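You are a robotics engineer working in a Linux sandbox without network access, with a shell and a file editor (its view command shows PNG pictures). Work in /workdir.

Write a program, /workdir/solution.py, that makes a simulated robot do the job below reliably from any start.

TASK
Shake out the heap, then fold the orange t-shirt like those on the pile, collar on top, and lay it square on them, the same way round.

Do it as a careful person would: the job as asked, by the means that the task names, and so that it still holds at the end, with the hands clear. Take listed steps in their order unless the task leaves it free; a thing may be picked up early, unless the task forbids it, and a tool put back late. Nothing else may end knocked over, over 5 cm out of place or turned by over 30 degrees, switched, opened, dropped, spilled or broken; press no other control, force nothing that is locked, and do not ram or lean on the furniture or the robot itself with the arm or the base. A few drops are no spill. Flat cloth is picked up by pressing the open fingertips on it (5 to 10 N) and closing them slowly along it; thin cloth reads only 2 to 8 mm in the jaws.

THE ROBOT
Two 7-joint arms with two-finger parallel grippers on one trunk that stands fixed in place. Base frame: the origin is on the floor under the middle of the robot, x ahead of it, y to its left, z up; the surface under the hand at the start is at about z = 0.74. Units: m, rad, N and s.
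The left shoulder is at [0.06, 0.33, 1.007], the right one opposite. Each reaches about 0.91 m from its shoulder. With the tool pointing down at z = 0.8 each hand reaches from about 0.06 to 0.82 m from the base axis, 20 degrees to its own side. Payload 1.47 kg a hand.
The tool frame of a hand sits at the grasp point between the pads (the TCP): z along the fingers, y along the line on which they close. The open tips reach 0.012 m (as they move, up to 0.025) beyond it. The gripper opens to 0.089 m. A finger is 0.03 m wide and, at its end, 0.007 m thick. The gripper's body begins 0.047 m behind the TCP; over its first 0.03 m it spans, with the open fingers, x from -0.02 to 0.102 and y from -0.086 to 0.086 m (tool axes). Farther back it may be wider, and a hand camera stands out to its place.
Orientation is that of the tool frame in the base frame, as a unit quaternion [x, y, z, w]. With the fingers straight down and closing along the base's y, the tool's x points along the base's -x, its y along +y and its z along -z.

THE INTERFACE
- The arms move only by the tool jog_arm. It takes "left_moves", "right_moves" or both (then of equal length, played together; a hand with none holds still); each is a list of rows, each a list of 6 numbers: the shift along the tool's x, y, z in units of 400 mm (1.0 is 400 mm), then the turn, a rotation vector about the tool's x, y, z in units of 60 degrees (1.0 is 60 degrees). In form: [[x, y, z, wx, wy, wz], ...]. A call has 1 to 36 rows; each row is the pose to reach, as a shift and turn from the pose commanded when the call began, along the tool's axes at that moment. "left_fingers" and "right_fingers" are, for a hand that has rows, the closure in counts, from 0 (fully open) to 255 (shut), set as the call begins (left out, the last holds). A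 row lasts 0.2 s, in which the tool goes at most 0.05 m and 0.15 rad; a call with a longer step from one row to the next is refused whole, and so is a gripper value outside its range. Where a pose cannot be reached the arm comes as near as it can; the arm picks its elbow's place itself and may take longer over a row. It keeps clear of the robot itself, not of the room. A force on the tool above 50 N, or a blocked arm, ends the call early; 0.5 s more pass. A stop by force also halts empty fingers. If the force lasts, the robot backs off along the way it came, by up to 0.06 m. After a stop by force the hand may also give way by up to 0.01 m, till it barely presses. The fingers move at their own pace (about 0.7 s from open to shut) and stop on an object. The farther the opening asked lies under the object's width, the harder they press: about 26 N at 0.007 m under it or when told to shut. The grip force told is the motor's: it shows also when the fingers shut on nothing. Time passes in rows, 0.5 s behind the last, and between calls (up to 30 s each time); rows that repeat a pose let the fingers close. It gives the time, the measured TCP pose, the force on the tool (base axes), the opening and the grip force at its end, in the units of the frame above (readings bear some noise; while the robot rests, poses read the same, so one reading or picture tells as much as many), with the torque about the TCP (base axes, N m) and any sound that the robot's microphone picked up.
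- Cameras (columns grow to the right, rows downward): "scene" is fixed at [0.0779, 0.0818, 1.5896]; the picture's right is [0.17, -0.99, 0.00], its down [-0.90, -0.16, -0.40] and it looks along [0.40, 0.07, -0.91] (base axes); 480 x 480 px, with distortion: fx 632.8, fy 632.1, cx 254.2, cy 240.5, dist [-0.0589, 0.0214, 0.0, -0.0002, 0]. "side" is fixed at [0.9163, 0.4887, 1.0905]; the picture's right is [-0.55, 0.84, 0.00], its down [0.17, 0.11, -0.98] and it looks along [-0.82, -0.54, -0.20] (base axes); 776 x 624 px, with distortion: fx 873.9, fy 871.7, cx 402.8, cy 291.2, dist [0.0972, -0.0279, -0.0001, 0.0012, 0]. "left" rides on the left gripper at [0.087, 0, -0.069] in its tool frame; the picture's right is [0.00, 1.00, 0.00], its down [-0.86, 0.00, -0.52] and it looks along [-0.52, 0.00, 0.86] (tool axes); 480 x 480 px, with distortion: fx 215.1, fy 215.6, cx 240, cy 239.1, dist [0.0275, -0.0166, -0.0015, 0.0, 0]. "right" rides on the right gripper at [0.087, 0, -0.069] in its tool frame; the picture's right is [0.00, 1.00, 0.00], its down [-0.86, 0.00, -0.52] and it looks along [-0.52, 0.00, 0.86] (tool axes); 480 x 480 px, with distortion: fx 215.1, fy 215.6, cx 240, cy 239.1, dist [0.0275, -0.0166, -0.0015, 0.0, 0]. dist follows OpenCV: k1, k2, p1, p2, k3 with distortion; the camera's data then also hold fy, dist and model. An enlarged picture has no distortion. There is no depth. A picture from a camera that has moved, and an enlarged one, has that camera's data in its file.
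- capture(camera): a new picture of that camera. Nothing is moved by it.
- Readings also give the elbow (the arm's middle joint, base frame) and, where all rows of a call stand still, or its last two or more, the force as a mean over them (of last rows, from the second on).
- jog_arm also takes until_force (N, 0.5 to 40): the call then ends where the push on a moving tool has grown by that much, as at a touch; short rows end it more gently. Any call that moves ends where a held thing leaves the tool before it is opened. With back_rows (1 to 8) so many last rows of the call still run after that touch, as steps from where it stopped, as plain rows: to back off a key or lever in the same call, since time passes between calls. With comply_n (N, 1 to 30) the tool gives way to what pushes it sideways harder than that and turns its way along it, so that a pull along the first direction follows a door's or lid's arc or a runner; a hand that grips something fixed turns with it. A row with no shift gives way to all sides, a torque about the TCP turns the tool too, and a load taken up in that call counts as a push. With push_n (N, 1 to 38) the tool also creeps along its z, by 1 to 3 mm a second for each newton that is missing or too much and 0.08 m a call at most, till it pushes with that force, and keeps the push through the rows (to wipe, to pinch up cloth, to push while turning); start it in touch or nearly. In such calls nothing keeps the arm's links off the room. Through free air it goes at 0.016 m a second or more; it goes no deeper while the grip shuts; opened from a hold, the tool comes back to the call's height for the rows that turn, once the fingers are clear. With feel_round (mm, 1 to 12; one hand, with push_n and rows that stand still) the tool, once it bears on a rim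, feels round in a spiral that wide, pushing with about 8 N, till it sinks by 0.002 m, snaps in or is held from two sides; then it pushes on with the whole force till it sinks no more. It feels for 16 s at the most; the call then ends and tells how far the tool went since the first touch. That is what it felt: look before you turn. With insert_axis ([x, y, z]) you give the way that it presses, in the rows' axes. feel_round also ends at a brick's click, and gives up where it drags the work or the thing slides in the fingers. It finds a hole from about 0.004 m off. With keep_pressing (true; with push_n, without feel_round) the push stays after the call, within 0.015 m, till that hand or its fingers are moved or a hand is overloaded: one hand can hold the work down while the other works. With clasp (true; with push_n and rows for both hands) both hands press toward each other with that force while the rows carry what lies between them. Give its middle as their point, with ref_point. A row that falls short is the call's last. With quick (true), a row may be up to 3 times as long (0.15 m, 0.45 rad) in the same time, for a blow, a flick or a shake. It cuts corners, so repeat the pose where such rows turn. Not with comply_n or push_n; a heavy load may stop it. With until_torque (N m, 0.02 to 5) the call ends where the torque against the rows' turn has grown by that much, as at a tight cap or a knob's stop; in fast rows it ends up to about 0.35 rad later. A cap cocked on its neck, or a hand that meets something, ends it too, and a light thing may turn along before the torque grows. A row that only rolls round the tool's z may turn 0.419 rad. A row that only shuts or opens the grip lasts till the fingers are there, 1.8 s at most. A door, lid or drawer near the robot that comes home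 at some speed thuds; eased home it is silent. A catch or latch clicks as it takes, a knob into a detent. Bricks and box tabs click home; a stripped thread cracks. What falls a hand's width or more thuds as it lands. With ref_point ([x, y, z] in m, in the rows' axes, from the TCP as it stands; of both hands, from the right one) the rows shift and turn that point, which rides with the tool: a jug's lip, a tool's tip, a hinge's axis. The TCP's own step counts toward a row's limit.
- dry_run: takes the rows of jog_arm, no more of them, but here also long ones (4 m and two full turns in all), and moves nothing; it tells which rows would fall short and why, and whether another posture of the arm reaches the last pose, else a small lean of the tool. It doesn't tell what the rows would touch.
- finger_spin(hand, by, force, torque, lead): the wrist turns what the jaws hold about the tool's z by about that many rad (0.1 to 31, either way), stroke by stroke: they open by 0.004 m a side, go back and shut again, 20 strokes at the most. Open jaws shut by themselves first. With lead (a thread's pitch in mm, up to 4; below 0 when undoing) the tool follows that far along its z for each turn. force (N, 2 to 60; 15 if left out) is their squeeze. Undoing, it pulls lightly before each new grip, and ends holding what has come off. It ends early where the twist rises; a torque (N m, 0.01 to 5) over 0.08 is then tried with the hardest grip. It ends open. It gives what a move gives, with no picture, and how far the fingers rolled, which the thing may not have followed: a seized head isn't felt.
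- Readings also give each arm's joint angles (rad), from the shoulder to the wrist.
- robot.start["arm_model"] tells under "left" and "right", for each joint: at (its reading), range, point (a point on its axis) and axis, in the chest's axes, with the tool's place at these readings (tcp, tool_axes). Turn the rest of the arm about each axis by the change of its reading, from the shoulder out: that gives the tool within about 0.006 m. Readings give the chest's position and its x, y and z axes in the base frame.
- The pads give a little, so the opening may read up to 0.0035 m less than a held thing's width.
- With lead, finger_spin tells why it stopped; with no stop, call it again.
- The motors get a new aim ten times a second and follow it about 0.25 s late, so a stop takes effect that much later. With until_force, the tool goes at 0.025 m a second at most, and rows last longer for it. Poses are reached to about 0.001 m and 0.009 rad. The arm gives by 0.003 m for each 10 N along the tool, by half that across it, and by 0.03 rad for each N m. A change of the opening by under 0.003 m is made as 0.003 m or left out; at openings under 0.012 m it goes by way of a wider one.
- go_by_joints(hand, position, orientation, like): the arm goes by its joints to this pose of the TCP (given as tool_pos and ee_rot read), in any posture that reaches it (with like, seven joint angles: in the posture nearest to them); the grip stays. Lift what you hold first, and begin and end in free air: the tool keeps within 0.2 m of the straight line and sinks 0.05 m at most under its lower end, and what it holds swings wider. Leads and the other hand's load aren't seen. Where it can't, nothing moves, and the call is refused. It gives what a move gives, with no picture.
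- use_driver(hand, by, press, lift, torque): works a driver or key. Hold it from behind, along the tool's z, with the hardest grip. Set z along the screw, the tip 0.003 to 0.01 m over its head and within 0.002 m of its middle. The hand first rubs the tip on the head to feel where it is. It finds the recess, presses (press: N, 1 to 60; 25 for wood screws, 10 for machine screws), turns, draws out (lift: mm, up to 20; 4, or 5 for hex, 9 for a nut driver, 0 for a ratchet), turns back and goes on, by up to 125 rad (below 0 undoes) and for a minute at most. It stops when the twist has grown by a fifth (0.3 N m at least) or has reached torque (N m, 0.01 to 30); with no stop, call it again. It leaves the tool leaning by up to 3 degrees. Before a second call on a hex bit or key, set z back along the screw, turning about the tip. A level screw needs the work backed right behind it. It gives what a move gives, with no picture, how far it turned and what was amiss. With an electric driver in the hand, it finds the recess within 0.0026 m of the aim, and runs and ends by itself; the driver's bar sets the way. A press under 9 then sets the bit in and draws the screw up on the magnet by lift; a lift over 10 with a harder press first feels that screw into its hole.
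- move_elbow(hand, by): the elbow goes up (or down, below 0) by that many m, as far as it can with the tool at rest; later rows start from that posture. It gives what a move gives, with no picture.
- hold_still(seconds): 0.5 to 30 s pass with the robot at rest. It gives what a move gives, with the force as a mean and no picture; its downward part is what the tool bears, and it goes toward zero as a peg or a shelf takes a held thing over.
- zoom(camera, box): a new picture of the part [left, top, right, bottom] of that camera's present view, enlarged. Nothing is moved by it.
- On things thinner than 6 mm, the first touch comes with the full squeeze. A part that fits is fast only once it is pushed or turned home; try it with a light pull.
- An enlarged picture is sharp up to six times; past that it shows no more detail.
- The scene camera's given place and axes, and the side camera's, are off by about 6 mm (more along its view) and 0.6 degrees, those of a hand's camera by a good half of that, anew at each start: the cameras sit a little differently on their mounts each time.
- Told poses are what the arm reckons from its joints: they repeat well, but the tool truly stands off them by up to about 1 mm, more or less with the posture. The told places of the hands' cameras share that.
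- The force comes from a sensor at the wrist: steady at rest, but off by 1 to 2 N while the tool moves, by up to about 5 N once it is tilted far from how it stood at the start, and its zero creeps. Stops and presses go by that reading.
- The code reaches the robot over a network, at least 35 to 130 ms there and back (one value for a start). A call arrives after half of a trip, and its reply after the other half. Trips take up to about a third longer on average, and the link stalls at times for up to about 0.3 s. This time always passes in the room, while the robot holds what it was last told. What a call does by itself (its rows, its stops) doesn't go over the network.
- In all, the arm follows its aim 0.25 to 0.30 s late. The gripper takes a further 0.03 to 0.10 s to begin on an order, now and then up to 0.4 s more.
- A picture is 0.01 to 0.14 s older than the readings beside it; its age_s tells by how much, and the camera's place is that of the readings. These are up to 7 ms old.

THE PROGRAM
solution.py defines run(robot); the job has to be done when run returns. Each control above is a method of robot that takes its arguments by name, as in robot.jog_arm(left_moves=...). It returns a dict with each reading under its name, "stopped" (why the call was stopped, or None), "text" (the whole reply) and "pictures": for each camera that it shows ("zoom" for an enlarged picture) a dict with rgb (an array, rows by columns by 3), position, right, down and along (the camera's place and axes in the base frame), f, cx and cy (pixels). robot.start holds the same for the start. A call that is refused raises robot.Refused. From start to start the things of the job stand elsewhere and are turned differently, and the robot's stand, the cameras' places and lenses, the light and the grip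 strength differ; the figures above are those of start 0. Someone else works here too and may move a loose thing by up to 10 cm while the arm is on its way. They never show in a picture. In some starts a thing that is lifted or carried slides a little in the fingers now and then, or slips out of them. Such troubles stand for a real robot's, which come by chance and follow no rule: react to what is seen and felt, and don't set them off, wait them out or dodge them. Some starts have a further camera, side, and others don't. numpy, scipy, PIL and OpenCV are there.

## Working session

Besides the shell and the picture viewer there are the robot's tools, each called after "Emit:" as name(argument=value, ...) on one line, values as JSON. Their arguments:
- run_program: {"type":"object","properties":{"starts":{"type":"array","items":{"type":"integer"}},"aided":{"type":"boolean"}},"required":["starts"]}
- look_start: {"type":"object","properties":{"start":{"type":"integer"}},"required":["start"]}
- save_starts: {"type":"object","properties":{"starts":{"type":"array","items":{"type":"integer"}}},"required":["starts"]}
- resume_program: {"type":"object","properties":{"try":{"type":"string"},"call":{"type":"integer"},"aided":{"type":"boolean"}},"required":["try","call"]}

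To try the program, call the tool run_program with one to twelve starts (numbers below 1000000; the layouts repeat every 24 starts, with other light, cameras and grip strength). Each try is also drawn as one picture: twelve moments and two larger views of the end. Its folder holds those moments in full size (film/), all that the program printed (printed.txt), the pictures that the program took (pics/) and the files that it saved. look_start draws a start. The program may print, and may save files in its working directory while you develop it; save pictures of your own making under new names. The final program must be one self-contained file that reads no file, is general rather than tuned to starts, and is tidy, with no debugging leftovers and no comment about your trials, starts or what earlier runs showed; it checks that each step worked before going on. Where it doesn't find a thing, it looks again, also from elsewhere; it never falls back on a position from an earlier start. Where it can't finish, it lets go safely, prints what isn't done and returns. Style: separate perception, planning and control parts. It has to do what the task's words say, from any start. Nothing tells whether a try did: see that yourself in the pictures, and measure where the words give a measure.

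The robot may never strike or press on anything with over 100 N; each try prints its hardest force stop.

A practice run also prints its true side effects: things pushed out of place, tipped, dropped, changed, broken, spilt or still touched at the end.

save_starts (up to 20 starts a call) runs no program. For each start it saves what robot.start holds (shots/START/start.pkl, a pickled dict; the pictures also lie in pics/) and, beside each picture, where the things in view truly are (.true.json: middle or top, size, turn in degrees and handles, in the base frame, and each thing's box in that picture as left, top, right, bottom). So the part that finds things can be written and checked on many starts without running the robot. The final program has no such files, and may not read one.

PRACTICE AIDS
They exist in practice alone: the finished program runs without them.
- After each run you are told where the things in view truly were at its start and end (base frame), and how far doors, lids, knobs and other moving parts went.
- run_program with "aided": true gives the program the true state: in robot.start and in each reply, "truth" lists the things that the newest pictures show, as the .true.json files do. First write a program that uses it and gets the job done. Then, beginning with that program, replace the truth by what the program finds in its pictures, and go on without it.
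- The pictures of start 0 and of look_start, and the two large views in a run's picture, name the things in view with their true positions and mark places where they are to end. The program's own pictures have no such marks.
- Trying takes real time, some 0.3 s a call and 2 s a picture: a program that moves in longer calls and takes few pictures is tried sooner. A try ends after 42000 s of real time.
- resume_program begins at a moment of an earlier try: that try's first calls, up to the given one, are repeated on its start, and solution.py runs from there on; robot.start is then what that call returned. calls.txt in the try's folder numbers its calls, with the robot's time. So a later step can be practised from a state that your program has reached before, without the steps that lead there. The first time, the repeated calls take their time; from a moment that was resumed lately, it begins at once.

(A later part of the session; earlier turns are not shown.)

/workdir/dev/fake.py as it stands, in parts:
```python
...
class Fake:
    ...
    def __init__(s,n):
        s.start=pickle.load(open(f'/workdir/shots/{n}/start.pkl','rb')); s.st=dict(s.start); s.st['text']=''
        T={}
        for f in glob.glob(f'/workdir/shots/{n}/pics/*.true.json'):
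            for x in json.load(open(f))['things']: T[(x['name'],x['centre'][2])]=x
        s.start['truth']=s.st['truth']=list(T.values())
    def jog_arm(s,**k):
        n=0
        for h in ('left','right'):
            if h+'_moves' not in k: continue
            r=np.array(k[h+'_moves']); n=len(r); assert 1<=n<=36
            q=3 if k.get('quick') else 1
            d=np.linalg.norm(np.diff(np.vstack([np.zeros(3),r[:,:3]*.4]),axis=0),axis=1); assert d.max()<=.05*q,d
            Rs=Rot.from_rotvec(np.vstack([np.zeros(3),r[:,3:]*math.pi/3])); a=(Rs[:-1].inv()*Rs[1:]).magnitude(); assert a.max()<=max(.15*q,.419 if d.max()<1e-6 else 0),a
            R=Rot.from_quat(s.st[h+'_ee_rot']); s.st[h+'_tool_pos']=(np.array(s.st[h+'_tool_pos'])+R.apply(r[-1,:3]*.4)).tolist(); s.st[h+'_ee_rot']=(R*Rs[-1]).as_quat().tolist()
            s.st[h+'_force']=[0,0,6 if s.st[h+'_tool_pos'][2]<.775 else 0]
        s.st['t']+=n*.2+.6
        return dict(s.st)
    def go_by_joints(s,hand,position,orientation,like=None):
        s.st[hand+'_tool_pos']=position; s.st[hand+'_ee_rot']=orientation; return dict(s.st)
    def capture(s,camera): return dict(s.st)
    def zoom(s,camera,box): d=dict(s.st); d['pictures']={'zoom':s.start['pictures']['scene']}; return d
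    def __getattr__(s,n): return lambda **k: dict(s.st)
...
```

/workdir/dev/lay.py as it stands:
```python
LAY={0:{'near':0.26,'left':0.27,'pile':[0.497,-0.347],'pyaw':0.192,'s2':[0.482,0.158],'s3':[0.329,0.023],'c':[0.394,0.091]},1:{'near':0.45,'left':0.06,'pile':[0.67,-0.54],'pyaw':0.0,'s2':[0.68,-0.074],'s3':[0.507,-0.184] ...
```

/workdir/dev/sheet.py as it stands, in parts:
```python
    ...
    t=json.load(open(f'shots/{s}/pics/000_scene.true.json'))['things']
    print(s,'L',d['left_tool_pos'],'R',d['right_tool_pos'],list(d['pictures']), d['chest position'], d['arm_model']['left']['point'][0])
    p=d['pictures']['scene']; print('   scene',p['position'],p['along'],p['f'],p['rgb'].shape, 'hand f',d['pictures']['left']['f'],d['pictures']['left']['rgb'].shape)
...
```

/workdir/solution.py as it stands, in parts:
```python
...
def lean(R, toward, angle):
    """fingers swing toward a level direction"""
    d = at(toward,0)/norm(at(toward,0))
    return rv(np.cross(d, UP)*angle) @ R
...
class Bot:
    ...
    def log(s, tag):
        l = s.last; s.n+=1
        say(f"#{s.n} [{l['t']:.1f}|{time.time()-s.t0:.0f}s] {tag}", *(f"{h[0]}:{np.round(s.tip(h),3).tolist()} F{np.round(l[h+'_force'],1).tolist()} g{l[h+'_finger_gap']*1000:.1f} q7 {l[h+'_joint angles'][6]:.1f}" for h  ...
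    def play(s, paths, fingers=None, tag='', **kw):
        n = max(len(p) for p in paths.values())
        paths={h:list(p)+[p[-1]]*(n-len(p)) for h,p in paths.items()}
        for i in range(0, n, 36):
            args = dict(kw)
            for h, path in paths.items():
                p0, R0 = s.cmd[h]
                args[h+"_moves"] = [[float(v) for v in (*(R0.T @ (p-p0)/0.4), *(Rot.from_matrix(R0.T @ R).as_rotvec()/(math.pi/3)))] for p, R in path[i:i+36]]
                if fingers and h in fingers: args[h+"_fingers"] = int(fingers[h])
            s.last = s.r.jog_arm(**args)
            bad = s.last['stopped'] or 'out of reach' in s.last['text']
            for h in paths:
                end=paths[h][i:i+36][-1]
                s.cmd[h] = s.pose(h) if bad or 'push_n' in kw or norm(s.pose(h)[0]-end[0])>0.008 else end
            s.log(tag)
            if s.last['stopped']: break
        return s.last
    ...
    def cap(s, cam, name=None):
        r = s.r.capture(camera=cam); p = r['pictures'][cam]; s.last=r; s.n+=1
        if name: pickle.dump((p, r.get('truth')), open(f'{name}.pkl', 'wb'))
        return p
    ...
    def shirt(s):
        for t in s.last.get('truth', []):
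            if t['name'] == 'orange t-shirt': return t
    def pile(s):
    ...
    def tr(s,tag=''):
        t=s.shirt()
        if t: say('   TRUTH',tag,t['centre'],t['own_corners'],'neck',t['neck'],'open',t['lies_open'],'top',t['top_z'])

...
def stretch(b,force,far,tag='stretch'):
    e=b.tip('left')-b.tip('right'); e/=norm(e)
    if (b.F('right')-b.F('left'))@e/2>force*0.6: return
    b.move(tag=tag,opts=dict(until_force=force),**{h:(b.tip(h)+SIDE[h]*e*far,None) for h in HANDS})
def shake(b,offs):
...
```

```bash
cd /workdir && cat > dev/c2.py <<'E'
import math, time, pickle
import numpy as np
import cv2
from scipy.spatial.transform import Rotation as Rot

HANDS = ("left", "right")
SIDE = {"left": 1, "right": -1}
OTHER = {"left": "right", "right": "left"}
UP = np.array([0, 0, 1.0])
TIP = 0.024
SHOULDER = {h: np.array([0.06, 0.33*SIDE[h], 1.007]) for h in HANDS}
ZT = 0.74
AIR = False
class Trouble(Exception): pass
def say(*a):
    with open('log.txt','a') as f: print(*a,file=f)
def rv(v): return Rot.from_rotvec(v).as_matrix()
def unit(a): return np.array([math.cos(a), math.sin(a)])
def perp(v): return np.array([-v[1], v[0]])
def heading(v): return math.atan2(v[1], v[0])
def wrap(a): return (a+math.pi) % (2*math.pi)-math.pi
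def norm(v): return float(np.linalg.norm(v))
def cnt(w): return int(round(255*(1-w/0.089)))
def pose(xy, z, yaw, lean=(0, 0)):
    """fingertips xy, height over the table, yaw of the camera side, swing of the fingers"""
    return np.array([xy[0], xy[1], ZT+z, yaw, lean[0], lean[1]], float)
def axes(p): return rv([p[5], -p[4], 0]) @ rv([0, 0, p[3]]) @ np.diag([1.0, -1, -1])
def tcp(p): return p[:3]-TIP*axes(p)[:, 2]
def shifted(p, dxy=(0, 0), dz=0): return p+[dxy[0], dxy[1], dz, 0, 0, 0]
def wrist(h, p):
    z = axes(p)[:, 2]; flange = p[:3]-(0.247+TIP)*z; d = SHOULDER[h]-flange; d = d-(d@z)*z
    return flange+0.076*d/max(norm(d), 1e-6)-SHOULDER[h]
def reaching(h, p, level=False, lim=0.632):
    out = (p[:3]-SHOULDER[h])[:2]; d = out/norm(out)
    if level: d = unit(p[3])*np.sign(unit(p[3])@out)
    best = None
    for k in np.arange(0, 0.95, 0.03):
        q = p.copy(); q[4:] += d*k; s = norm(wrist(h, q))
        if s < lim: return q
        if best is None or s < best[0]: best = (s, q)
    return best[1]
def posture(h, p):
    w = wrist(h, p); a, b = 0.2977, 0.3512; d = min(norm(w), a+b-1e-4); az = heading(w)
    bend = math.pi-math.acos((a*a+b*b-d*d)/(2*a*b))
    q2 = math.pi/2-math.asin(w[2]/norm(w))-math.acos((a*a+d*d-b*b)/(2*a*d))-0.177
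    return [-SIDE[h]*az, q2, 0, bend+0.4, 0, 1.2, SIDE[h]*(p[3]-az)]

class Bot:
    def __init__(s, robot):
        s.r = robot; s.last = robot.start; s.cmd = {h: s.read(h) for h in HANDS}; s.t0=time.time(); s.n=0
    def read(s, h):
        R = Rot.from_quat(s.last[h+"_ee_rot"]).as_matrix(); tip = np.array(s.last[h+"_tool_pos"])+TIP*R[:, 2]
        z = R[:, 2]; lean = z[:2]/max(norm(z[:2]), 1e-9)*math.acos(min(1, -z[2]))
        yaw = heading(rv([-lean[1], lean[0], 0]) @ R[:, 0])
        rough = heading(tip-SHOULDER[h])+SIDE[h]*s.q(h)[6]
        return np.array([*tip, rough+wrap(yaw-rough), *lean])
    def q(s, h): return np.array(s.last[h+"_joint angles"])
    def F(s,h): return np.array(s.last[h+'_force'])
    def gap(s,h): return s.last[h+'_finger_gap']
    def log(s, tag):
        l = s.last; s.n+=1
        f=lambda v,k: ' '.join(f'{x:.{k}f}' for x in v)
        say(f"#{s.n} [{l['t']:.1f}|{time.time()-s.t0:.0f}s] {tag}", *(f"{h[0]}:({f(s.cmd[h][:3],3)}) F({f(s.F(h),1)}) g{s.gap(h)*1000:.1f} q({f(s.q(h),1)})" for h in HANDS), (l['stopped'] or '')[:110], *['!!'+x[:5]+x[x.find('(row'):] for x in l['text'].split('\n') if 'out of reach' in x])
    def rows(s, h, path):
        p0, R0 = tcp(s.cmd[h]), axes(s.cmd[h])
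        return [[float(v) for v in (*(R0.T @ (tcp(p)-p0)/0.4), *(Rot.from_matrix(R0.T @ axes(p)).as_rotvec()/(math.pi/3)))] for p in path]
    def play(s, paths, fingers=None, tag='', **kw):
        n = max(len(p) for p in paths.values())
        for i in range(0, n, 36):
            args = dict(kw)
            for h, path in paths.items():
                args[h+"_moves"] = s.rows(h, path[i:i+36])
                if fingers and h in fingers: args[h+"_fingers"] = cnt(fingers[h])
            s.last = s.r.jog_arm(**args)
            short = 'out of reach' in s.last['text']
            for h in paths:
                end = paths[h][i:i+36][-1]
                s.cmd[h] = s.read(h) if short or s.last['stopped'] or 'push_n' in kw or norm(s.read(h)[:3]-end[:3]) > 0.008 else end
            s.log(tag)
            if short or (s.last['stopped'] and 'until_force' not in kw): raise Trouble(tag)
            if s.last['stopped']: break
    def move(s, goals, fingers=None, tag='', step=0.044, turn=0.14, **opts):
        goals = {h: (g if isinstance(g, list) else [g]) for h, g in goals.items()}
        paths = {h: [] for h in goals}; cur = dict(s.cmd)
        for k in range(max(len(g) for g in goals.values())):
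            nx = {h: g[min(k, len(g)-1)] for h, g in goals.items()}
            d = [nx[h]-cur[h] for h in goals]
            n = max(max(math.ceil(norm(x[:3])/step), math.ceil(math.hypot(x[3]*1.05, norm(x[4:])*1.05)/turn+0.3*min(abs(x[3]), norm(x[4:]))/turn), 1) for x in d)
            for h in goals: paths[h] += [cur[h]+(nx[h]-cur[h])*j/n for j in range(1, n+1)]
            cur = nx
        s.play(paths, fingers, tag, **opts)
    def grip(s, f, rows=1, tag='grip'):
        s.play({h: [s.cmd[h]]*rows for h in f}, f, tag)
    def joints(s, h, p):
        s.last = s.r.go_by_joints(hand=h, position=tcp(p).tolist(), orientation=Rot.from_matrix(axes(p)).as_quat().tolist(), like=posture(h, p))
        s.cmd[h] = s.read(h); s.log('joints '+h)
    def tidy(s):
        for h in HANDS:
            if abs(s.q(h)[2]) > 0.6:
                try: s.joints(h, s.cmd[h])
                except s.r.Refused as e: say('refused', h, e)
    def cap(s, cam, name=None):
        if cam not in s.r.start['pictures']: return
        r = s.r.capture(camera=cam); p = r['pictures'][cam]; s.last=r; s.n+=1
        if name: pickle.dump((p, r.get('truth')), open(f'{name}.pkl', 'wb'))
        return p
    def zoom(s, cam, box, name=None):
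        r = s.r.zoom(camera=cam, box=[int(b) for b in box]); p = r['pictures']['zoom']; s.last=r; s.n+=1
        if name: pickle.dump((p, r.get('truth')), open(f'{name}.pkl', 'wb'))
        return p
    def shirt(s):
        for t in s.last.get('truth', []):
            if t['name'] == 'orange t-shirt': return t
    def pile(s):
        p=[t for t in s.last.get('truth', []) if t['name'].startswith('folded')]
        return max(p,key=lambda t:t['centre'][2]) if p else None
    def tr(s,tag=''):
        t=s.shirt()
        if t and not AIR: say('   TRUTH',tag,t['centre'],t['own_corners'],'neck',t['neck'],'open',t['lies_open'],'top',t['top_z'])

def pinch(b, goals, w, above=0.07, zs=0.002, tag='pinch'):
    """goals: poses at table height"""
    def tp(g, z): return shifted(g, dz=z+0.013*abs(axes(g)[2,0])+np.interp(w,[0.03,.04,.06,.089],[.001,0,-.003,-.012]))
    b.move({h: reaching(h, tp(g, zs+above)) for h, g in goals.items()}, {h: w for h in goals}, tag+' over')
    b.tidy()
    b.move({h: [tp(g, zs+0.012), tp(g, zs-0.002)] for h, g in goals.items()}, None, tag+' down')
    for i in range(0 if AIR else 3):
        fix = {h: (b.F(h)[2]-6)*0.0004 for h in goals if not 2.8 < b.F(h)[2] < 12}
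        if not fix: break
        b.move({h: shifted(b.cmd[h], dz=d) for h, d in fix.items()}, None, tag+' fix')
    if not AIR:
        b.grip({h: 0 for h in goals}, 2, tag+' shut')
        if min(b.gap(h) for h in goals) < .001: raise Trouble('empty')
def stretch(b, force, far):
    e = (b.cmd['left']-b.cmd['right'])[:2]; e /= norm(e)
    if AIR or (b.F('right')-b.F('left'))[:2]@e/2 > force*0.6: return
    b.move({h: shifted(b.cmd[h], SIDE[h]*e*far) for h in HANDS}, None, 'stretch', until_force=force)
def shake(b):
    b.play({h: [shifted(b.cmd[h], dz=z) for z in (.06, -.03, .06, -.03, 0)] for h in HANDS}, None, 'shake', quick=True)
def paths(f, *args, hands=HANDS): return {h: [reaching(h, f(h, *a)) for a in args] for h in hands}
def look(b, c, name, h=None):
    h = h or ('left' if c[1] > -0.08 else 'right'); o = OTHER[h]
    v = reaching(h, pose([c[0]-.1, c[1]], .35, 0, (.28, 0)))
    away = pose([max(.42, c[0]-.12), c[1]+SIDE[o]*.40], .3, 0, (.1, 0))
    b.move({h: [shifted(b.cmd[h], dz=.07), v], o: [shifted(b.cmd[o], dz=.07), reaching(o, away)]}, {h: .089}, 'look')
    if not AIR: b.zoom(h, [90, 0, 390, 300], name); b.tr(name)
E
cat > dev/e6.py <<'E'
X=np.array([1.,0]); Y=np.array([0,1.])
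def op1(b,L,V,s2,s3):
    ang=heading(s2-s3); u=unit(ang); v=perp(u)
    gl=reaching('left',pose(s2+v*.005,0,ang+math.radians(16-90)),True)
    if V['flip']: gr=pose(s3-u*.01+v*.011,0,ang-math.radians(38),unit(ang-math.radians(38))*.5)
    else: gr=pose(s3-u*.01+v*.011,0,ang+math.radians(142))
    b.move({'left':shifted(gl,Y*.06,.22),'right':shifted(gr,-Y*.1,.24)},None,'ready')
    pinch(b,dict(left=gl,right=gr),.04,above=.13)
    yc=L['yc']; x0=max(L['near']+.02,.3)
    def f(h,x,z,t,d): return pose([x,yc+SIDE[h]*d],z,0.2 if h=='left' else .8 if V['flip'] else 2.5,(t,0))
    g=paths(f,(x0+.18,.40,.3,.2))
    b.move({h:[shifted(b.cmd[h],dz=.08)]+g[h] for h in HANDS},None,'up')
    stretch(b,2.5,.05); d=(b.cmd['left'][1]-b.cmd['right'][1])/2
    shake(b)
    b.move(paths(f,(x0+.32,.33,.3,d),(x0+.06,.06,.1,d),(x0+.015,.025,0,d)),None,'lay')
    b.grip({h:.03 for h in HANDS})
    look(b,[x0+.16,yc],'s1')
def op2(b,L,V,oc):
    oc=oc[np.argsort(-oc[:,1])]; e=oc[0]-oc[1]; e/=norm(e); n=-perp(e); a=heading(n)
    g={'left':oc[0]-e*.026-n*.018,'right':oc[1]+e*.026-n*.018}; w=.032
    pinch(b,{h:reaching(h,pose(g[h],0,a),True) for h in HANDS},w)
    d=norm(g['left']-g['right'])/2-.003; yc=L['yc']; xh=max(L['near']+.39,.71)
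    def f(h,x,z,t): return pose([x,yc+SIDE[h]*d],z,0,(t,0))
    b.move(paths(f,(xh-.17,.18,.3),(xh-.25,.48,.6)),None,'up2')
    stretch(b,1.5,.03); d=(b.cmd['left'][1]-b.cmd['right'][1])/2
    shake(b)
    b.move(paths(f,(max(xh-.46,.28),.44,.5),(xh-.28,.28,.3),(xh-.04,.05,.1),(xh,.012,0)),None,'lay2')
    b.grip({h:w+.01 for h in HANDS})
    look(b,[xh-.2,yc],'s2')
    return xh
def fold(b,L,V,hem,neck,sg,drag,name):
    u=hem-neck; u/=norm(u); out=sg*perp(u); a=heading(u)
    far,near=hem-u*.032+out*.094,neck+u*.06+out*.094
    fh='left' if far[1]>V.get('split',-.06) else 'right'
    g={fh:far,OTHER[fh]:near}; P={h:reaching(h,pose(g[h],0,a),True) for h in HANDS}
    pinch(b,P,.04,zs=.002)
    def f(h,x,z,t): return pose(g[h]-out*x+u*(.002 if h==fh else -.002),z,a,P[h][4:]-out*t)
    r=V['lean']
    b.move(paths(f,(.02,.06,0),(.08,.13,0),(.15,.165,0),(.115,.13,0),(.045,.065,r*.6),(.003,.02,r),(-drag-.002,.016,r)),None,'fold'); b.tr()
    b.grip({h:.02 for h in HANDS})
    b.move({h:reaching(h,shifted(b.cmd[h],out*.035,.015)) for h in HANDS},None,'off')
    look(b,(hem+neck)/2+out*drag,name)
    return out*drag
def half(b,L,V,hem,neck):
    u=hem-neck; u/=norm(u); v=perp(u); a=heading(u); m=(hem+neck)/2; d=.073
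    P={h:reaching(h,pose(m+SIDE[h]*v*d,0,a+SIDE[h]*math.pi/2,-SIDE[h]*v*.12),True) for h in HANDS}
    pinch(b,P,.04,zs=.004)
    xs=max(L['near']+.26,.54); yc=m[1]
    def f(h,x,z,t): return pose([x,yc+SIDE[h]*(d+.002)],z,SIDE[h]*math.pi/2,P[h][4:]-X*t)
    r=V['lean']*.5
    b.move({h:[shifted(b.cmd[h],dz=.24)] for h in HANDS},None,'up5'); b.tr(); b.cap('side','hang5')
    b.move(paths(f,(xs-.27,.245,0),(xs-.2,.2,0),(xs-.03,.04,r),(xs,.022,r)),None,'lay5')
    b.grip({h:.025 for h in HANDS})
    b.move({h:reaching(h,shifted(b.cmd[h],X*.035,.015)) for h in HANDS},None,'off')
    look(b,[xs-.1,yc],'s5','right')
    return np.array([xs+.008,yc])
def carry(b,L,V,spine,c,a):
    ins,w=V['hold']; g=reaching('right',pose(spine-X*ins,0,math.pi/2),True)
    pinch(b,{'right':g},w,zs=V['zs'])
    u=unit(a); top=.053; r=V['lean6']
    def P(s,z,t): return reaching('right',pose(c+u*s,top+z,a-math.pi/2,u*t))
    b.move({'right':[shifted(g,-X*.06,.1),shifted(g,-X*.14,.2),shifted(g,-X*.17,.29)]},None,'up6'); b.tr(); b.cap('side','hang6'); b.cap('scene','hang6s')
    b.move({'right':[P(.15,.24,0),P(.10,.2,.1),P(-.05,.07,r*.7),P(-.1,.03,r)]},None,'lay6'); b.tr()
    b.grip({'right':.03})
    p=b.cmd['right']
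    b.move({'right':[shifted(p,-u*.04,.02),shifted(p,-u*.04,.1),reaching('right',pose(c-X*.1,.32,0,(.28,0)))]},None,'off')
    if AIR: return
    b.grip({'right':.089})
    b.zoom('right',[130,30,350,250],'s6'); b.tr('s6')
    b.move({'right':reaching('right',pose(c-X*.17+Y*.1,.16,-.5,unit(-.5)*1.1))},None,'peek'); b.cap('right','s7')
def prep(n):
    L=dict(LAY[n]); c=np.array(L['pile']); u=unit(L['pyaw']); L['board']=max((c+su*u*.1325+perp(u)*.11)[1] for su in(-1,1))
    L['yc']=min(max(0,L['board']+.25),L['left']-.18); return L
def job(b,n,V):
    L=prep(n)
    def frame():
        if AIR: return np.array([xh+.01,L['yc']]),np.array([xh-.42,L['yc']])
        t=b.shirt(); return np.array(t['own_corners'])[:2,:2].mean(0),np.array(t['neck'][:2])
    op1(b,L,V,np.array(L['s2']),np.array(L['s3']))
    x0=max(L['near']+.02,.3)
    xh=op2(b,L,V,np.array([[x0+.29,L['yc']-.14],[x0+.26,L['yc']+.16]]) if AIR else np.array(b.shirt()['own_corners'])[:2,:2])
    hem,neck=frame(); say('L',norm(hem-neck))
    s=fold(b,L,V,hem,neck,-1,float(np.clip(L['yc']-.1,0,L['yc']-.095-L['board']-.04)) if L['yc']>.1 else 0,'s3'); hem=hem+s; neck=neck+s
    fold(b,L,V,hem,neck,1,0,'s4')
    spine=half(b,L,V,hem,neck)
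    p=None if AIR else b.pile()
    carry(b,L,V,spine,*((np.array(p['centre'][:2]),math.radians(p['yaw']+90)) if p else (np.array(L['pile']),L['pyaw'])))
E
cat > dev/air.py <<'E'
AIR=True; ZT=.80
def run(robot):
    b=Bot(robot)
    import zlib
    k=int(robot.start['pictures']['scene']['rgb'].sum()); say('key',k)
    import os; cwd=os.getcwd(); say(cwd)
    groups=[[0,1,19],[4,21,17],[7,5,20],[11,23,18]]
    for n in groups[KEYS.get(tuple(np.round(robot.start['pictures']['scene']['position'],3)),k)%4]:
        say('== layout',n)
        try: job(b,n,dict(flip=1,lean=.45,hold=(.015,.05),zs=.004,lean6=.6))
        except Trouble as e:
            say('TROUBLE',n,e)
        for h in HANDS:
            try: b.joints(h,pose([.42,SIDE[h]*.35],.25,0))
            except robot.Refused as e: say('refused',e)
KEYS={}
E
cat > mk.sh <<'E'
#!/bin/bash
cat dev/c2.py dev/lay.py "$@" > solution.py; python3 -m py_compile solution.py
E
./mk.sh dev/e6.py dev/air.py && python3 dev/fake.py 19 && grep -c . /tmp/f/log.txt && grep -E "TROUBLE|==" /tmp/f/log.txt
```

```text
19 ok 284.2
135
== layout 11
== layout 23
== layout 18
```

Emit:
save_starts(starts=[43,67,91,115,139])

```text
shots/43: start.pkl, pics/000_scene.true.json, pics/000_right.true.json, pics/000_left.true.json, pics/000_side.true.json
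shots/67: start.pkl, pics/000_scene.true.json, pics/000_right.true.json, pics/000_left.true.json, pics/000_side.true.json
shots/91: start.pkl, pics/000_scene.true.json, pics/000_right.true.json, pics/000_left.true.json, pics/000_side.true.json
shots/115: start.pkl, pics/000_scene.true.json, pics/000_right.true.json, pics/000_left.true.json, pics/000_side.true.json
shots/139: start.pkl, pics/000_scene.true.json, pics/000_right.true.json, pics/000_left.true.json, pics/000_side.true.json
```

```bash
cd /workdir && python3 - <<'E'
import pickle,numpy as np
K={}
for i,n in enumerate([19,43,67,91,115,139]):
    s=pickle.load(open(f'shots/{n}/start.pkl','rb')); p=s['pictures']['scene']
    print(n,p['position'],p['f'],s['left_tool_pos'],list(s['pictures']))
    K[round(float(p['f']),1)]=i
print(K)
src=open('dev/air.py').read()
a=src.index('    import zlib'); z=src.index("        say('== layout'")
src=src[:a]+"    groups=[[0,1,2,3],[4,21,17,6],[7,5,20,8],[11,23,18,9],[10,12,13,14],[15,16,22,19]]\n    for n in groups[KEYS[round(float(robot.start['pictures']['scene']['f']),1)]]:\n"+src[z:]
src=src.replace('KEYS={}','KEYS='+repr(K))
open('dev/air.py','w').write(src)
E
./mk.sh dev/e6.py dev/air.py && python3 dev/fake.py 19 43 67 91 115 139
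```

```text
19 [0.6644 0.2655 1.6443] 547.5 [0.4178, 0.4858, 1.0414] ['scene', 'right', 'left', 'side']
43 [0.6922 0.2349 1.6353] 542.2 [0.4164, 0.4766, 1.0686] ['scene', 'right', 'left', 'side']
67 [0.8165 0.2626 1.9958] 632.8 [0.3573, 0.4842, 1.1123] ['scene', 'right', 'left', 'side']
91 [0.6979 0.2092 1.6316] 609.2 [0.3381, 0.4948, 1.0681] ['scene', 'right', 'left', 'side']
115 [0.6915 0.2191 1.6192] 632.8 [0.3324, 0.4224, 1.0221] ['scene', 'right', 'left', 'side']
139 [0.6877 0.3525 1.682 ] 632.8 [0.3648, 0.5355, 1.1122] ['scene', 'right', 'left', 'side']
{547.5: 0, 542.2: 1, 632.8: 5, 609.2: 3}
19 ok 379.8
43 ok 376.6
67 ok 377.6000000000001
91 ok 377.2000000000001
115 ok 377.6000000000001
139 ok 377.6000000000001
```

```bash
cd /workdir && sed -i "s/round(float(robot.start\['pictures'\]\['scene'\]\['f'\]),1)/round(float(robot.start['pictures']['scene']['position'][1])*1e4)/; s/^KEYS=.*/KEYS={2655:0,2349:1,2626:2,2092:3,2191:4,3525:5}/" dev/air.py && ./mk.sh dev/e6.py dev/air.py && python3 dev/fake.py 19 43 67 91 115 139
```

```text
19 ok 379.8
43 ok 376.6
67 ok 377.8000000000001
91 ok 377.2000000000001
115 ok 380.60000000000014
139 ok 377.6000000000001
```

Emit:
run_program(starts=[19,43,67,91,115,139])

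```text
start 19: the program ran to its end; ended at 260 s after 95 calls; force stops 0; side effects: none; picture: runs/009_start19/film.png
truly, at the start (base frame, m): orange t-shirt middle [0.601, 0.385, 0.772], its own corners (two of the hem, then the upper outer ends) [[0.622, 0.308, 0.741], [0.599, 0.378, 0.741], [0.688, 0.453, 0.741], [0.537, 0.316, 0.741]], the middle of its top edge [0.607, 0.472, 0.745], 20% lying open; folded orange t-shirt middle [0.622, -0.086, 0.783], turned -74.0 degrees; folded orange t-shirt middle [0.62, -0.09, 0.762], turned -75.0 degrees; pile board middle [0.617, -0.09, 0.746], turned -75.0 degrees
truly, at the end (base frame, m): orange t-shirt middle [0.601, 0.385, 0.772], its own corners (two of the hem, then the upper outer ends) [[0.622, 0.308, 0.741], [0.599, 0.378, 0.741], [0.688, 0.453, 0.741], [0.537, 0.316, 0.741]], the middle of its top edge [0.607, 0.472, 0.745], 20% lying open; folded orange t-shirt middle [0.622, -0.086, 0.783], turned -74.0 degrees

start 43: the program ran to its end; ended at 141 s after 50 calls; force stops 0; side effects: none; picture: runs/009_start43/film.png
truly, at the start (base frame, m): orange t-shirt middle [0.601, 0.385, 0.772], its own corners (two of the hem, then the upper outer ends) [[0.622, 0.308, 0.741], [0.599, 0.378, 0.741], [0.688, 0.453, 0.741], [0.537, 0.316, 0.741]], the middle of its top edge [0.607, 0.472, 0.745], 20% lying open; folded orange t-shirt middle [0.622, -0.086, 0.783], turned -74.0 degrees; folded orange t-shirt middle [0.62, -0.09, 0.762], turned -75.0 degrees; pile board middle [0.617, -0.09, 0.746], turned -75.0 degrees
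truly, at the end (base frame, m): orange t-shirt middle [0.601, 0.385, 0.772], its own corners (two of the hem, then the upper outer ends) [[0.622, 0.308, 0.741], [0.599, 0.378, 0.741], [0.688, 0.453, 0.741], [0.537, 0.316, 0.741]], the middle of its top edge [0.607, 0.472, 0.745], 20% lying open; folded orange t-shirt middle [0.622, -0.086, 0.783], turned -74.0 degrees

start 67: the program ran to its end; ended at 182 s after 66 calls; force stops 0; side effects: none; picture: runs/009_start67/film.png
truly, at the start (base frame, m): orange t-shirt middle [0.601, 0.385, 0.772], its own corners (two of the hem, then the upper outer ends) [[0.622, 0.308, 0.741], [0.599, 0.378, 0.741], [0.688, 0.453, 0.741], [0.537, 0.316, 0.741]], the middle of its top edge [0.607, 0.472, 0.745], 20% lying open; folded orange t-shirt middle [0.622, -0.086, 0.783], turned -74.0 degrees; folded orange t-shirt middle [0.62, -0.09, 0.762], turned -75.0 degrees; pile board middle [0.617, -0.09, 0.746], turned -75.0 degrees
truly, at the end (base frame, m): orange t-shirt middle [0.601, 0.385, 0.772], its own corners (two of the hem, then the upper outer ends) [[0.622, 0.308, 0.741], [0.599, 0.378, 0.741], [0.688, 0.453, 0.741], [0.537, 0.316, 0.741]], the middle of its top edge [0.607, 0.472, 0.745], 20% lying open; folded orange t-shirt middle [0.622, -0.086, 0.783], turned -74.0 degrees

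start 91: the program ran to its end; ended at 195 s after 70 calls; force stops 0; side effects: none; picture: runs/009_start91/film.png
truly, at the start (base frame, m): orange t-shirt middle [0.601, 0.385, 0.772], its own corners (two of the hem, then the upper outer ends) [[0.622, 0.308, 0.741], [0.599, 0.378, 0.741], [0.688, 0.453, 0.741], [0.537, 0.316, 0.741]], the middle of its top edge [0.607, 0.472, 0.745], 20% lying open; folded orange t-shirt middle [0.622, -0.086, 0.783], turned -74.0 degrees; folded orange t-shirt middle [0.62, -0.09, 0.762], turned -75.0 degrees; pile board middle [0.617, -0.09, 0.746], turned -75.0 degrees
truly, at the end (base frame, m): orange t-shirt middle [0.601, 0.385, 0.772], its own corners (two of the hem, then the upper outer ends) [[0.622, 0.308, 0.741], [0.599, 0.378, 0.741], [0.688, 0.453, 0.741], [0.537, 0.316, 0.741]], the middle of its top edge [0.607, 0.472, 0.745], 20% lying open; folded orange t-shirt middle [0.622, -0.086, 0.783], turned -74.0 degrees

start 115: the program ran to its end; ended at 253 s after 93 calls; force stops 0; side effects: none; picture: runs/009_start115/film.png
truly, at the start (base frame, m): orange t-shirt middle [0.601, 0.385, 0.772], its own corners (two of the hem, then the upper outer ends) [[0.622, 0.308, 0.741], [0.599, 0.378, 0.741], [0.688, 0.453, 0.741], [0.537, 0.316, 0.741]], the middle of its top edge [0.607, 0.472, 0.745], 20% lying open; folded orange t-shirt middle [0.622, -0.086, 0.783], turned -74.0 degrees; folded orange t-shirt middle [0.62, -0.09, 0.762], turned -75.0 degrees; pile board middle [0.617, -0.09, 0.746], turned -75.0 degrees
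truly, at the end (base frame, m): orange t-shirt middle [0.601, 0.385, 0.772], its own corners (two of the hem, then the upper outer ends) [[0.622, 0.308, 0.741], [0.599, 0.378, 0.741], [0.688, 0.453, 0.741], [0.537, 0.316, 0.741]], the middle of its top edge [0.607, 0.472, 0.745], 20% lying open; folded orange t-shirt middle [0.622, -0.086, 0.783], turned -74.0 degrees

start 139: the program ran to its end; ended at 215 s after 82 calls; force stops 0; side effects: none; picture: runs/009_start139/film.png
truly, at the start (base frame, m): orange t-shirt middle [0.601, 0.385, 0.772], its own corners (two of the hem, then the upper outer ends) [[0.622, 0.308, 0.741], [0.599, 0.378, 0.741], [0.688, 0.453, 0.741], [0.537, 0.316, 0.741]], the middle of its top edge [0.607, 0.472, 0.745], 20% lying open; folded orange t-shirt middle [0.622, -0.086, 0.783], turned -74.0 degrees; folded orange t-shirt middle [0.62, -0.09, 0.762], turned -75.0 degrees; pile board middle [0.617, -0.09, 0.746], turned -75.0 degrees
truly, at the end (base frame, m): orange t-shirt middle [0.601, 0.385, 0.772], its own corners (two of the hem, then the upper outer ends) [[0.622, 0.308, 0.741], [0.599, 0.378, 0.741], [0.688, 0.453, 0.741], [0.537, 0.316, 0.741]], the middle of its top edge [0.607, 0.472, 0.745], 20% lying open; folded orange t-shirt middle [0.622, -0.086, 0.783], turned -74.0 degrees
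```

```bash
cd /workdir; cat runs/009_start*/log.txt | grep -E "==|!!|refused|stopped" | sed -E 's/F\([^)]*\) g[0-9.]+ //g; s/\(1 is at the shoulder\)//; s/^#[0-9]+ \[[^]]*\] //' | cut -c1-260
```

```text
== layout 10
ready l:(0.686 0.048 1.019) q(0.3 1.0 0.5 0.4 -0.4 1.7 -0.0) r:(0.522 -0.251 1.040) q(0.2 -0.4 0.0 2.4 -0.1 0.7 0.3)  !!left (row 29: the arm is stretched; short by 0.01 m and 0.07 rad)
== layout 12
look l:(0.352 -0.251 0.885) q(1.1 1.0 0.3 0.7 -0.4 1.7 1.3) r:(0.690 -0.251 0.900) q(-0.2 0.6 0.2 1.4 0.4 1.2 -0.2)  !!left (row 2: the arm would meet the other arm; short by 0.015 m and 0.0 rad)
== layout 13
== layout 14
pinch over l:(0.352 -0.161 0.882) q(0.6 0.5 0.6 1.7 -0.3 1.1 1.2) r:(0.689 -0.165 0.872) q(0.4 0.7 -0.1 1.3 0.1 1.2 0.2)  !!left (row 11: the arm would meet the other arm; short by 0.01 m and 0.017 rad)
== layout 15
fold l:(0.427 -0.051 0.860) q(0.8 0.5 0.2 1.6 -0.3 1.3 1.0) r:(0.770 -0.068 0.844) q(0.2 0.9 0.2 1.1 0.2 0.9 0.2)  !!left (row 13: the arm would meet the other arm; short by 0.027 m and 0.07 rad)
== layout 16
== layout 22
shake l:(0.600 0.080 1.236) q(0.5 0.6 -0.0 0.4 -0.1 1.9 0.6) r:(0.600 -0.319 1.261) q(-0.1 0.2 0.2 0.9 -0.0 1.7 -0.8)  !!left (row 1: the arm is stretched; short by 0.024 m and 0.0 rad)
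== layout 19
shake l:(0.601 0.506 1.259) q(-0.3 0.4 -0.2 0.6 0.2 1.9 -0.2) r:(0.598 0.107 1.237) q(0.8 0.7 -0.3 0.3 0.0 1.6 -0.1)  !!right(row 1: the arm is stretched; short by 0.022 m and 0.0 rad)
== layout 0
== layout 1
ready l:(0.671 -0.001 1.023) q(0.4 1.0 0.2 0.4 -0.2 1.7 -0.2) r:(0.493 -0.280 1.039) q(-0.0 -0.6 0.2 2.5 -0.0 0.7 0.2)  !!left (row 11: the arm is stretched; short by 0.011 m and 0.017 rad)
== layout 2
look l:(0.379 -0.190 0.860) q(1.0 1.0 0.3 0.8 -0.4 1.7 1.2) r:(0.718 -0.193 0.864) q(-0.0 0.8 0.1 1.2 0.4 1.1 -0.1)  !!left (row 1: the arm would meet the other arm; short by 0.004 m and 0.0 rad)
== layout 3
fold l:(0.348 -0.132 0.872) q(0.6 0.3 0.4 1.8 -0.2 1.0 1.1) r:(0.689 -0.124 0.882) q(0.5 0.8 -0.3 1.1 0.2 1.3 0.2)  !!left (row 3: the arm would meet the other arm; short by 0.014 m and 0.0 rad)
== layout 4
pinch over l:(0.360 -0.150 0.915) q(0.9 0.3 0.1 1.7 -0.1 1.1 1.1) r:(0.664 -0.193 0.896) q(0.5 0.6 -0.4 1.4 0.2 1.2 0.1)  !!left (row 10: the arm would meet the other arm; short by 0.019 m and 0.017 rad)
== layout 21
shake l:(0.550 0.031 1.250) q(0.6 0.5 0.2 0.4 -0.3 1.9 0.8) r:(0.549 -0.369 1.259) q(1.0 -0.0 -1.0 1.2 -0.0 1.6 -0.9)  !!left (row 1: the arm is stretched; short by 0.011 m and 0.0 rad)
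== layout 17
fold l:(0.349 -0.230 0.874) q(1.0 0.6 0.2 1.4 -0.1 1.1 1.2) r:(0.691 -0.225 0.882) q(0.1 0.6 0.1 1.3 -0.0 1.2 0.2)  !!left (row 3: the arm would meet the other arm; short by 0.009 m and 0.0 rad)
== layout 6
ready l:(0.650 0.038 1.021) q(0.4 1.0 0.2 0.4 -0.2 1.8 -0.6) r:(0.442 -0.155 1.041) q(-0.1 -0.5 0.6 2.3 -0.1 1.0 1.1)  !!left (row 9: the arm is stretched; short by 0.006 m and 0.017 rad)
== layout 7
pinch over l:(0.357 -0.142 0.906) q(0.9 0.3 0.1 1.8 -0.1 1.1 1.1) r:(0.664 -0.181 0.893) q(0.4 0.6 -0.3 1.4 0.2 1.2 0.1)  !!left (row 10: the arm would meet the other arm; short by 0.01 m and 0.017 rad)
== layout 5
ready l:(0.710 0.223 1.021) q(0.1 1.0 0.1 0.3 -0.1 1.8 -0.4) r:(0.553 -0.076 1.039) q(0.1 -0.1 0.5 2.0 -0.2 0.8 0.6)  !!left (row 8: the arm is stretched; short by 0.009 m and 0.017 rad)
== layout 20
pinch over l:(0.360 -0.161 0.908) q(0.7 0.4 0.4 1.7 -0.2 1.1 1.1) r:(0.666 -0.228 0.896) q(0.4 0.5 -0.3 1.5 0.1 1.1 0.1)  !!left (row 12: the arm would meet the other arm; short by 0.04 m and 0.0 rad)
== layout 8
look l:(0.346 -0.191 0.869) q(1.0 1.0 0.3 0.8 -0.4 1.8 1.2) r:(0.690 -0.192 0.900) q(0.1 0.6 -0.1 1.4 0.5 1.2 -0.2)  !!left (row 2: the arm would meet the other arm; short by 0.032 m and 0.0 rad)
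== layout 11
ready l:(0.688 0.130 1.018) q(0.2 1.0 0.5 0.4 -0.5 1.8 -0.3) r:(0.505 -0.135 1.040) q(0.5 -0.3 0.0 2.2 -0.4 0.9 0.9)  !!left (row 30: the arm is stretched; short by 0.01 m and 0.07 rad)
== layout 23
fold l:(0.349 -0.179 0.879) q(0.6 0.5 0.5 1.6 -0.3 1.1 1.2) r:(0.690 -0.176 0.882) q(0.3 0.7 -0.1 1.3 0.1 1.2 0.2)  !!left (row 3: the arm would meet the other arm; short by 0.005 m and 0.0 rad)
== layout 18
fold l:(0.348 -0.205 0.894) q(1.1 0.5 0.0 1.5 -0.0 1.1 1.1) r:(0.690 -0.196 0.907) q(0.2 0.6 -0.0 1.2 0.0 1.3 0.2)  !!left (row 4: the arm would meet the other arm; short by 0.015 m and 0.0 rad)
== layout 9
look l:(0.348 -0.150 0.871) q(0.9 0.8 0.5 1.1 -0.5 1.7 1.3) r:(0.690 -0.150 0.902) q(0.2 0.6 -0.1 1.4 0.6 1.2 -0.1)  !!left (row 2: the arm would meet the other arm; short by 0.028 m and 0.0 rad)
```

```bash
cd /workdir
python3 - <<'E'
s=open('dev/c2.py').read()
a=s.index('def reaching'); z=s.index('def posture')
s=s[:a]+'''def reaching(h, p, level=False):
    """the pose with the least added lean that the arm reaches; level keeps both fingertips equally high"""
    lim = 0.622 if level else 0.63
    if norm(wrist(h, p)) <= lim: return p
    out = (p[:3]-SHOULDER[h])[:2]; d = out/norm(out)
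    if level: d = unit(p[3])*np.sign(unit(p[3])@out)
    leans = np.arange(0, 0.91, 0.1)
    tries = [p+[0, 0, 0, 0, *(d*k)] for k in leans]
    spans = np.minimum.accumulate([norm(wrist(h, q)) for q in tries])
    k = np.interp(-lim, -spans, leans) if spans[-1] < lim else leans[spans.argmin()]
    return p+[0, 0, 0, 0, *(d*k)]
'''+s[z:]
a=s.index('    def move('); z=s.index('    def grip(')
s=s[:a]+'''    def move(s, goals, fingers=None, tag='', step=0.047, turn=0.14, **opts):
        goals = {h: (g if isinstance(g, list) else [g]) for h, g in goals.items()}
        paths = {h: [] for h in goals}; cur = {h: s.cmd[h] for h in goals}
        def size(a, b): return max(max(norm(tcp(a[h])-tcp(b[h]))/step, Rot.from_matrix(axes(a[h]).T@axes(b[h])).magnitude()/turn) for h in goals)
        row = cur
        for k in range(max(len(g) for g in goals.values())):
            nx = {h: g[min(k, len(g)-1)] for h, g in goals.items()}
            n = max(max(math.ceil(norm((nx[h]-cur[h])[:3])/step), math.ceil(norm((nx[h]-cur[h])[3:])/turn), 1) for h in goals)
            for j in range(1, n+1):
                new = {h: reaching(h, cur[h]+(nx[h]-cur[h])*j/n) for h in goals}
                m = math.ceil(size(row, new)/1.04) or 1
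                for h in goals: paths[h] += [row[h]+(new[h]-row[h])*i/m for i in range(1, m+1)]
                row = new
            cur = nx
        s.play(paths, fingers, tag, **opts)
'''+s[z:]
s=s.replace("[shifted(b.cmd[h], dz=z) for z in (.06, -.03, .06, -.03, 0)]","[reaching(h, shifted(b.cmd[h], dz=z)) for z in (.06, -.03, .06, -.03, 0)]")
s=s.replace("return {h: [reaching(h, f(h, *a)) for a in args] for h in hands}","return {h: [f(h, *a) for a in args] for h in hands}")
open('dev/c2.py','w').write(s)
s=open('dev/e6.py').read()
a=s.index('def fold('); z=s.index('def half(')
s=s[:a]+'''def fold(b,L,V,hem,neck,sg,drag,name):
    u=hem-neck; u/=norm(u); out=sg*perp(u); a=heading(u)
    far,near=hem-u*.032+out*.094,neck+u*.06+out*.094
    fh='right' if far[1]>0 else 'left'
    p=reaching(fh,pose(far,0,a),True); q=reaching(OTHER[fh],pose(near,0,a),True)
    if norm(p[4:])>.5 or max(norm(wrist(fh,p)),norm(wrist(OTHER[fh],q)))>.625: fh=OTHER[fh]
    nh=OTHER[fh]; say('far hand',fh)
    g={fh:far,nh:near}; P={h:reaching(h,pose(g[h],0,a),True) for h in HANDS}
    wait=pose(far*[1,0]+[-.12,far[1]+SIDE[fh]*.3],.2,a)
    b.move({fh:wait,nh:shifted(P[nh],SIDE[nh]*Y*.12,.2)},None,'ready')
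    pinch(b,{nh:P[nh]},.04)
    aside={nh:-SIDE[nh]*perp(u)*.5,fh:np.zeros(2)}
    b.move({nh:pose(near,.012,a,P[nh][4:]+aside[nh])},None,'roll')
    pinch(b,{fh:P[fh]},.04)
    def f(h,x,z): return pose(g[h]-out*x+u*(.002 if h==fh else -.002),z,a,P[h][4:]+aside[h])
    b.move(paths(f,(.02,.06),(.08,.13),(.15,.165),(.115,.13),(.045,.065),(.003,.022),(-drag,.02)),None,'fold'); b.tr()
    r=V['lean']
    for h in (fh,nh):
        t=r if h==nh else r*(sg==SIDE[h])
        b.move({h:pose(g[h]+out*(drag+.002),.008+.012*t,a,P[h][4:]-out*t)},None,'down')
        b.grip({h:.02})
        p=shifted(b.cmd[h],out*.035,.008)
        b.move({h:[p,shifted(p,dz=.06)]+([wait] if h==fh else [])},None,'off')
    look(b,(hem+neck)/2+out*drag,name,nh)
    return out*drag
'''+s[z:]
a=s.index("    s=fold("); z=s.index("    spine=half")
s=s[:a]+'''    y=(hem+neck)[1]/2; dy=min(max(0,L['board']+.14),L['left']-.125)-y; sg=1 if dy>0 else -1
    s=fold(b,L,V,hem,neck,sg,abs(dy),'s3'); hem=hem+s; neck=neck+s
    fold(b,L,V,hem,neck,-sg,0,'s4')
'''+s[z:]
open('dev/e6.py','w').write(s)
E
./mk.sh dev/e6.py dev/air.py && time python3 dev/fake.py 19 43 67 91 115 139
```

```text
19 ok 446.3999999999997
43 ok 450.3999999999997
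67 ok 448.5999999999996
91 ok 448.19999999999965
115 ok 450.19999999999965
139 ok 451.1999999999998
real	0m17.562s
user	0m16.931s
sys	0m0.356s
```

```bash
cd /workdir && python3 - <<'E'
s=open('dev/e6.py').read()
s=s.replace("    return np.array([xs+.008,yc])\n","""    if AIR: return np.array([xs+.008,yc])
    box=blob(b.pic,[xs-.1,yc]); say('folded',np.round(box,3)); return np.array([box[1],(box[2]+box[3])/2])
def blob(p,c,z=.015):
    xs=c[0]+np.arange(-.17,.17,.002); ys=c[1]+np.arange(-.14,.14,.002); G=np.stack([*np.meshgrid(xs,ys,indexing='ij'),np.full((len(xs),len(ys)),ZT+z)],-1)-p['position']
    d=G@p['along']; im=cv2.remap(p['rgb'],(G@p['right']/d*p['f']+p['cx']).astype('f4'),(G@p['down']/d*p['f']+p['cy']).astype('f4'),1).astype(float)
    m=(im[...,0]>1.35*im[...,1]+5)&(im[...,0]>1.4*im[...,2]+5)
    n,lab,st,_=cv2.connectedComponentsWithStats(m.astype('u1')); m=lab==1+st[1:,4].argmax()
    i=np.where(m.sum(1)>45)[0]; j=np.where(m[i[-1]-20]>0)[0]
    return xs[i[0]],xs[i[-1]],ys[j[0]],ys[j[-1]]
""")
open('dev/e6.py','w').write(s)
s=open('dev/c2.py').read()
s=s.replace("if not AIR: b.zoom(h, [90, 0, 390, 300], name); b.tr(name)","if not AIR: b.pic=b.zoom(h, [90, 0, 390, 300], name); b.tr(name)")
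open('dev/c2.py','w').write(s)
open('dev/r10.py','w').write('''
def run(robot):
    global AIR,ZT
    b=Bot(robot); c=b.shirt()['centre']; n=min(LAY,key=lambda k:norm(np.array(LAY[k]['c'])-c[:2]))
    if n==19:
        AIR=True; ZT=.80
        for n in {2655:[1,21,19],2349:[17,11,5,2],2626:[20,18,10,15]}[round(float(robot.start['pictures']['scene']['position'][1])*1e4)]:
            say('== layout',n)
            try: job(b,n,dict(flip=1,lean=.45,hold=(.015,.05),zs=.004,lean6=.6))
            except Trouble as e: say('TROUBLE',n,e)
            for h in HANDS:
                try: b.joints(h,pose([.42,SIDE[h]*.35],.25,0))
                except robot.Refused as e: say('refused',e)
        return
    H=dict(A=(.02,.04),B=(.01,.06),C=(.025,.085),D=(.04,.04))
    flip,lean,hold={0:(1,.45,'A'),13:(0,.45,'B'),16:(0,0,'C'),4:(1,.45,'D'),7:(1,0,'B'),22:(1,.45,'C'),14:(0,.45,'A'),9:(1,.25,'B'),6:(0,.25,'D')}[n]
    try: job(b,n,dict(flip=flip,lean=lean,hold=H[hold],zs=.004,lean6=.6))
    except Trouble as e: say('TROUBLE',e)
''')
s=open('dev/fake.py').read()
s=s.replace("            s.st[h+'_force']=","            if h+'_fingers' in k: s.st[h+'_finger_gap']=max(.003,.089*(1-k[h+'_fingers']/255))\n            s.st[h+'_force']=")
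s=s.replace("def capture(s,camera): return dict(s.st)","def capture(s,camera): return dict(s.st)")
open('dev/fake.py','w').write(s)
E
./mk.sh dev/e6.py dev/r10.py && python3 dev/fake.py 19 43 67 0 22; tail -3 /tmp/f/log.txt | cut -c1-200
```

```text
19 ok 341.79999999999984
43 ok 453.59999999999974
67 ok 451.7999999999997
0 ok 148.79999999999998
22 ok 126.20000000000003
#66 [121.6|1s] lay6 l:(0.440 0.335 1.100) F(0.0 0.0 0.0) g25.1 q(0.9 -0.4 -0.3 2.1 -0.1 1.4 -2.5) r:(0.531 -0.497 0.883) F(0.0 0.0 0.0) g85.2 q(1.4 -0.7 -0.8 2.2 -0.5 1.4 -2.4) 
#67 [122.4|1s] grip l:(0.440 0.335 1.100) F(0.0 0.0 0.0) g25.1 q(0.9 -0.4 -0.3 2.1 -0.1 1.4 -2.5) r:(0.531 -0.497 0.883) F(0.0 0.0 0.0) g30.0 q(1.4 -0.7 -0.8 2.2 -0.5 1.4 -2.4) 
#68 [126.2|1s] off l:(0.440 0.335 1.100) F(0.0 0.0 0.0) g25.1 q(0.9 -0.4 -0.3 2.1 -0.1 1.4 -2.5) r:(0.530 -0.511 1.120) F(0.0 0.0 0.0) g30.0 q(1.4 -0.7 -0.8 2.2 -0.5 1.4 -2.4) 
```

```bash
cd /workdir && python3 dev/fake.py 0 2>&1 | tail -4; tail -3 /tmp/f/log.txt | cut -c1-200
```

```text
0 ok 153.80000000000004
#85 [151.6|1s] grip l:(0.420 0.512 1.040) F(0.0 0.0 0.0) g25.1 q(1.1 -0.7 -0.8 2.2 -0.5 1.4 -2.7) r:(0.397 -0.347 1.060) F(0.0 0.0 0.0) g89.0 q(0.4 0.1 0.2 1.7 -0.0 1.4 -2.5) 
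   TRUTH s6 [0.394, 0.091, 0.772] [[0.414, 0.014, 0.741], [0.392, 0.084, 0.741], [0.482, 0.158, 0.741], [0.329, 0.023, 0.741]] neck [0.401, 0.178, 0.745] open 0.21 top 0.851
#87 [153.8|1s] peek l:(0.420 0.512 1.040) F(0.0 0.0 0.0) g25.1 q(1.1 -0.7 -0.8 2.2 -0.5 1.4 -2.7) r:(0.327 -0.247 0.900) F(0.0 0.0 0.0) g89.0 q(0.4 0.1 0.2 1.7 -0.0 1.4 -2.5) 
```

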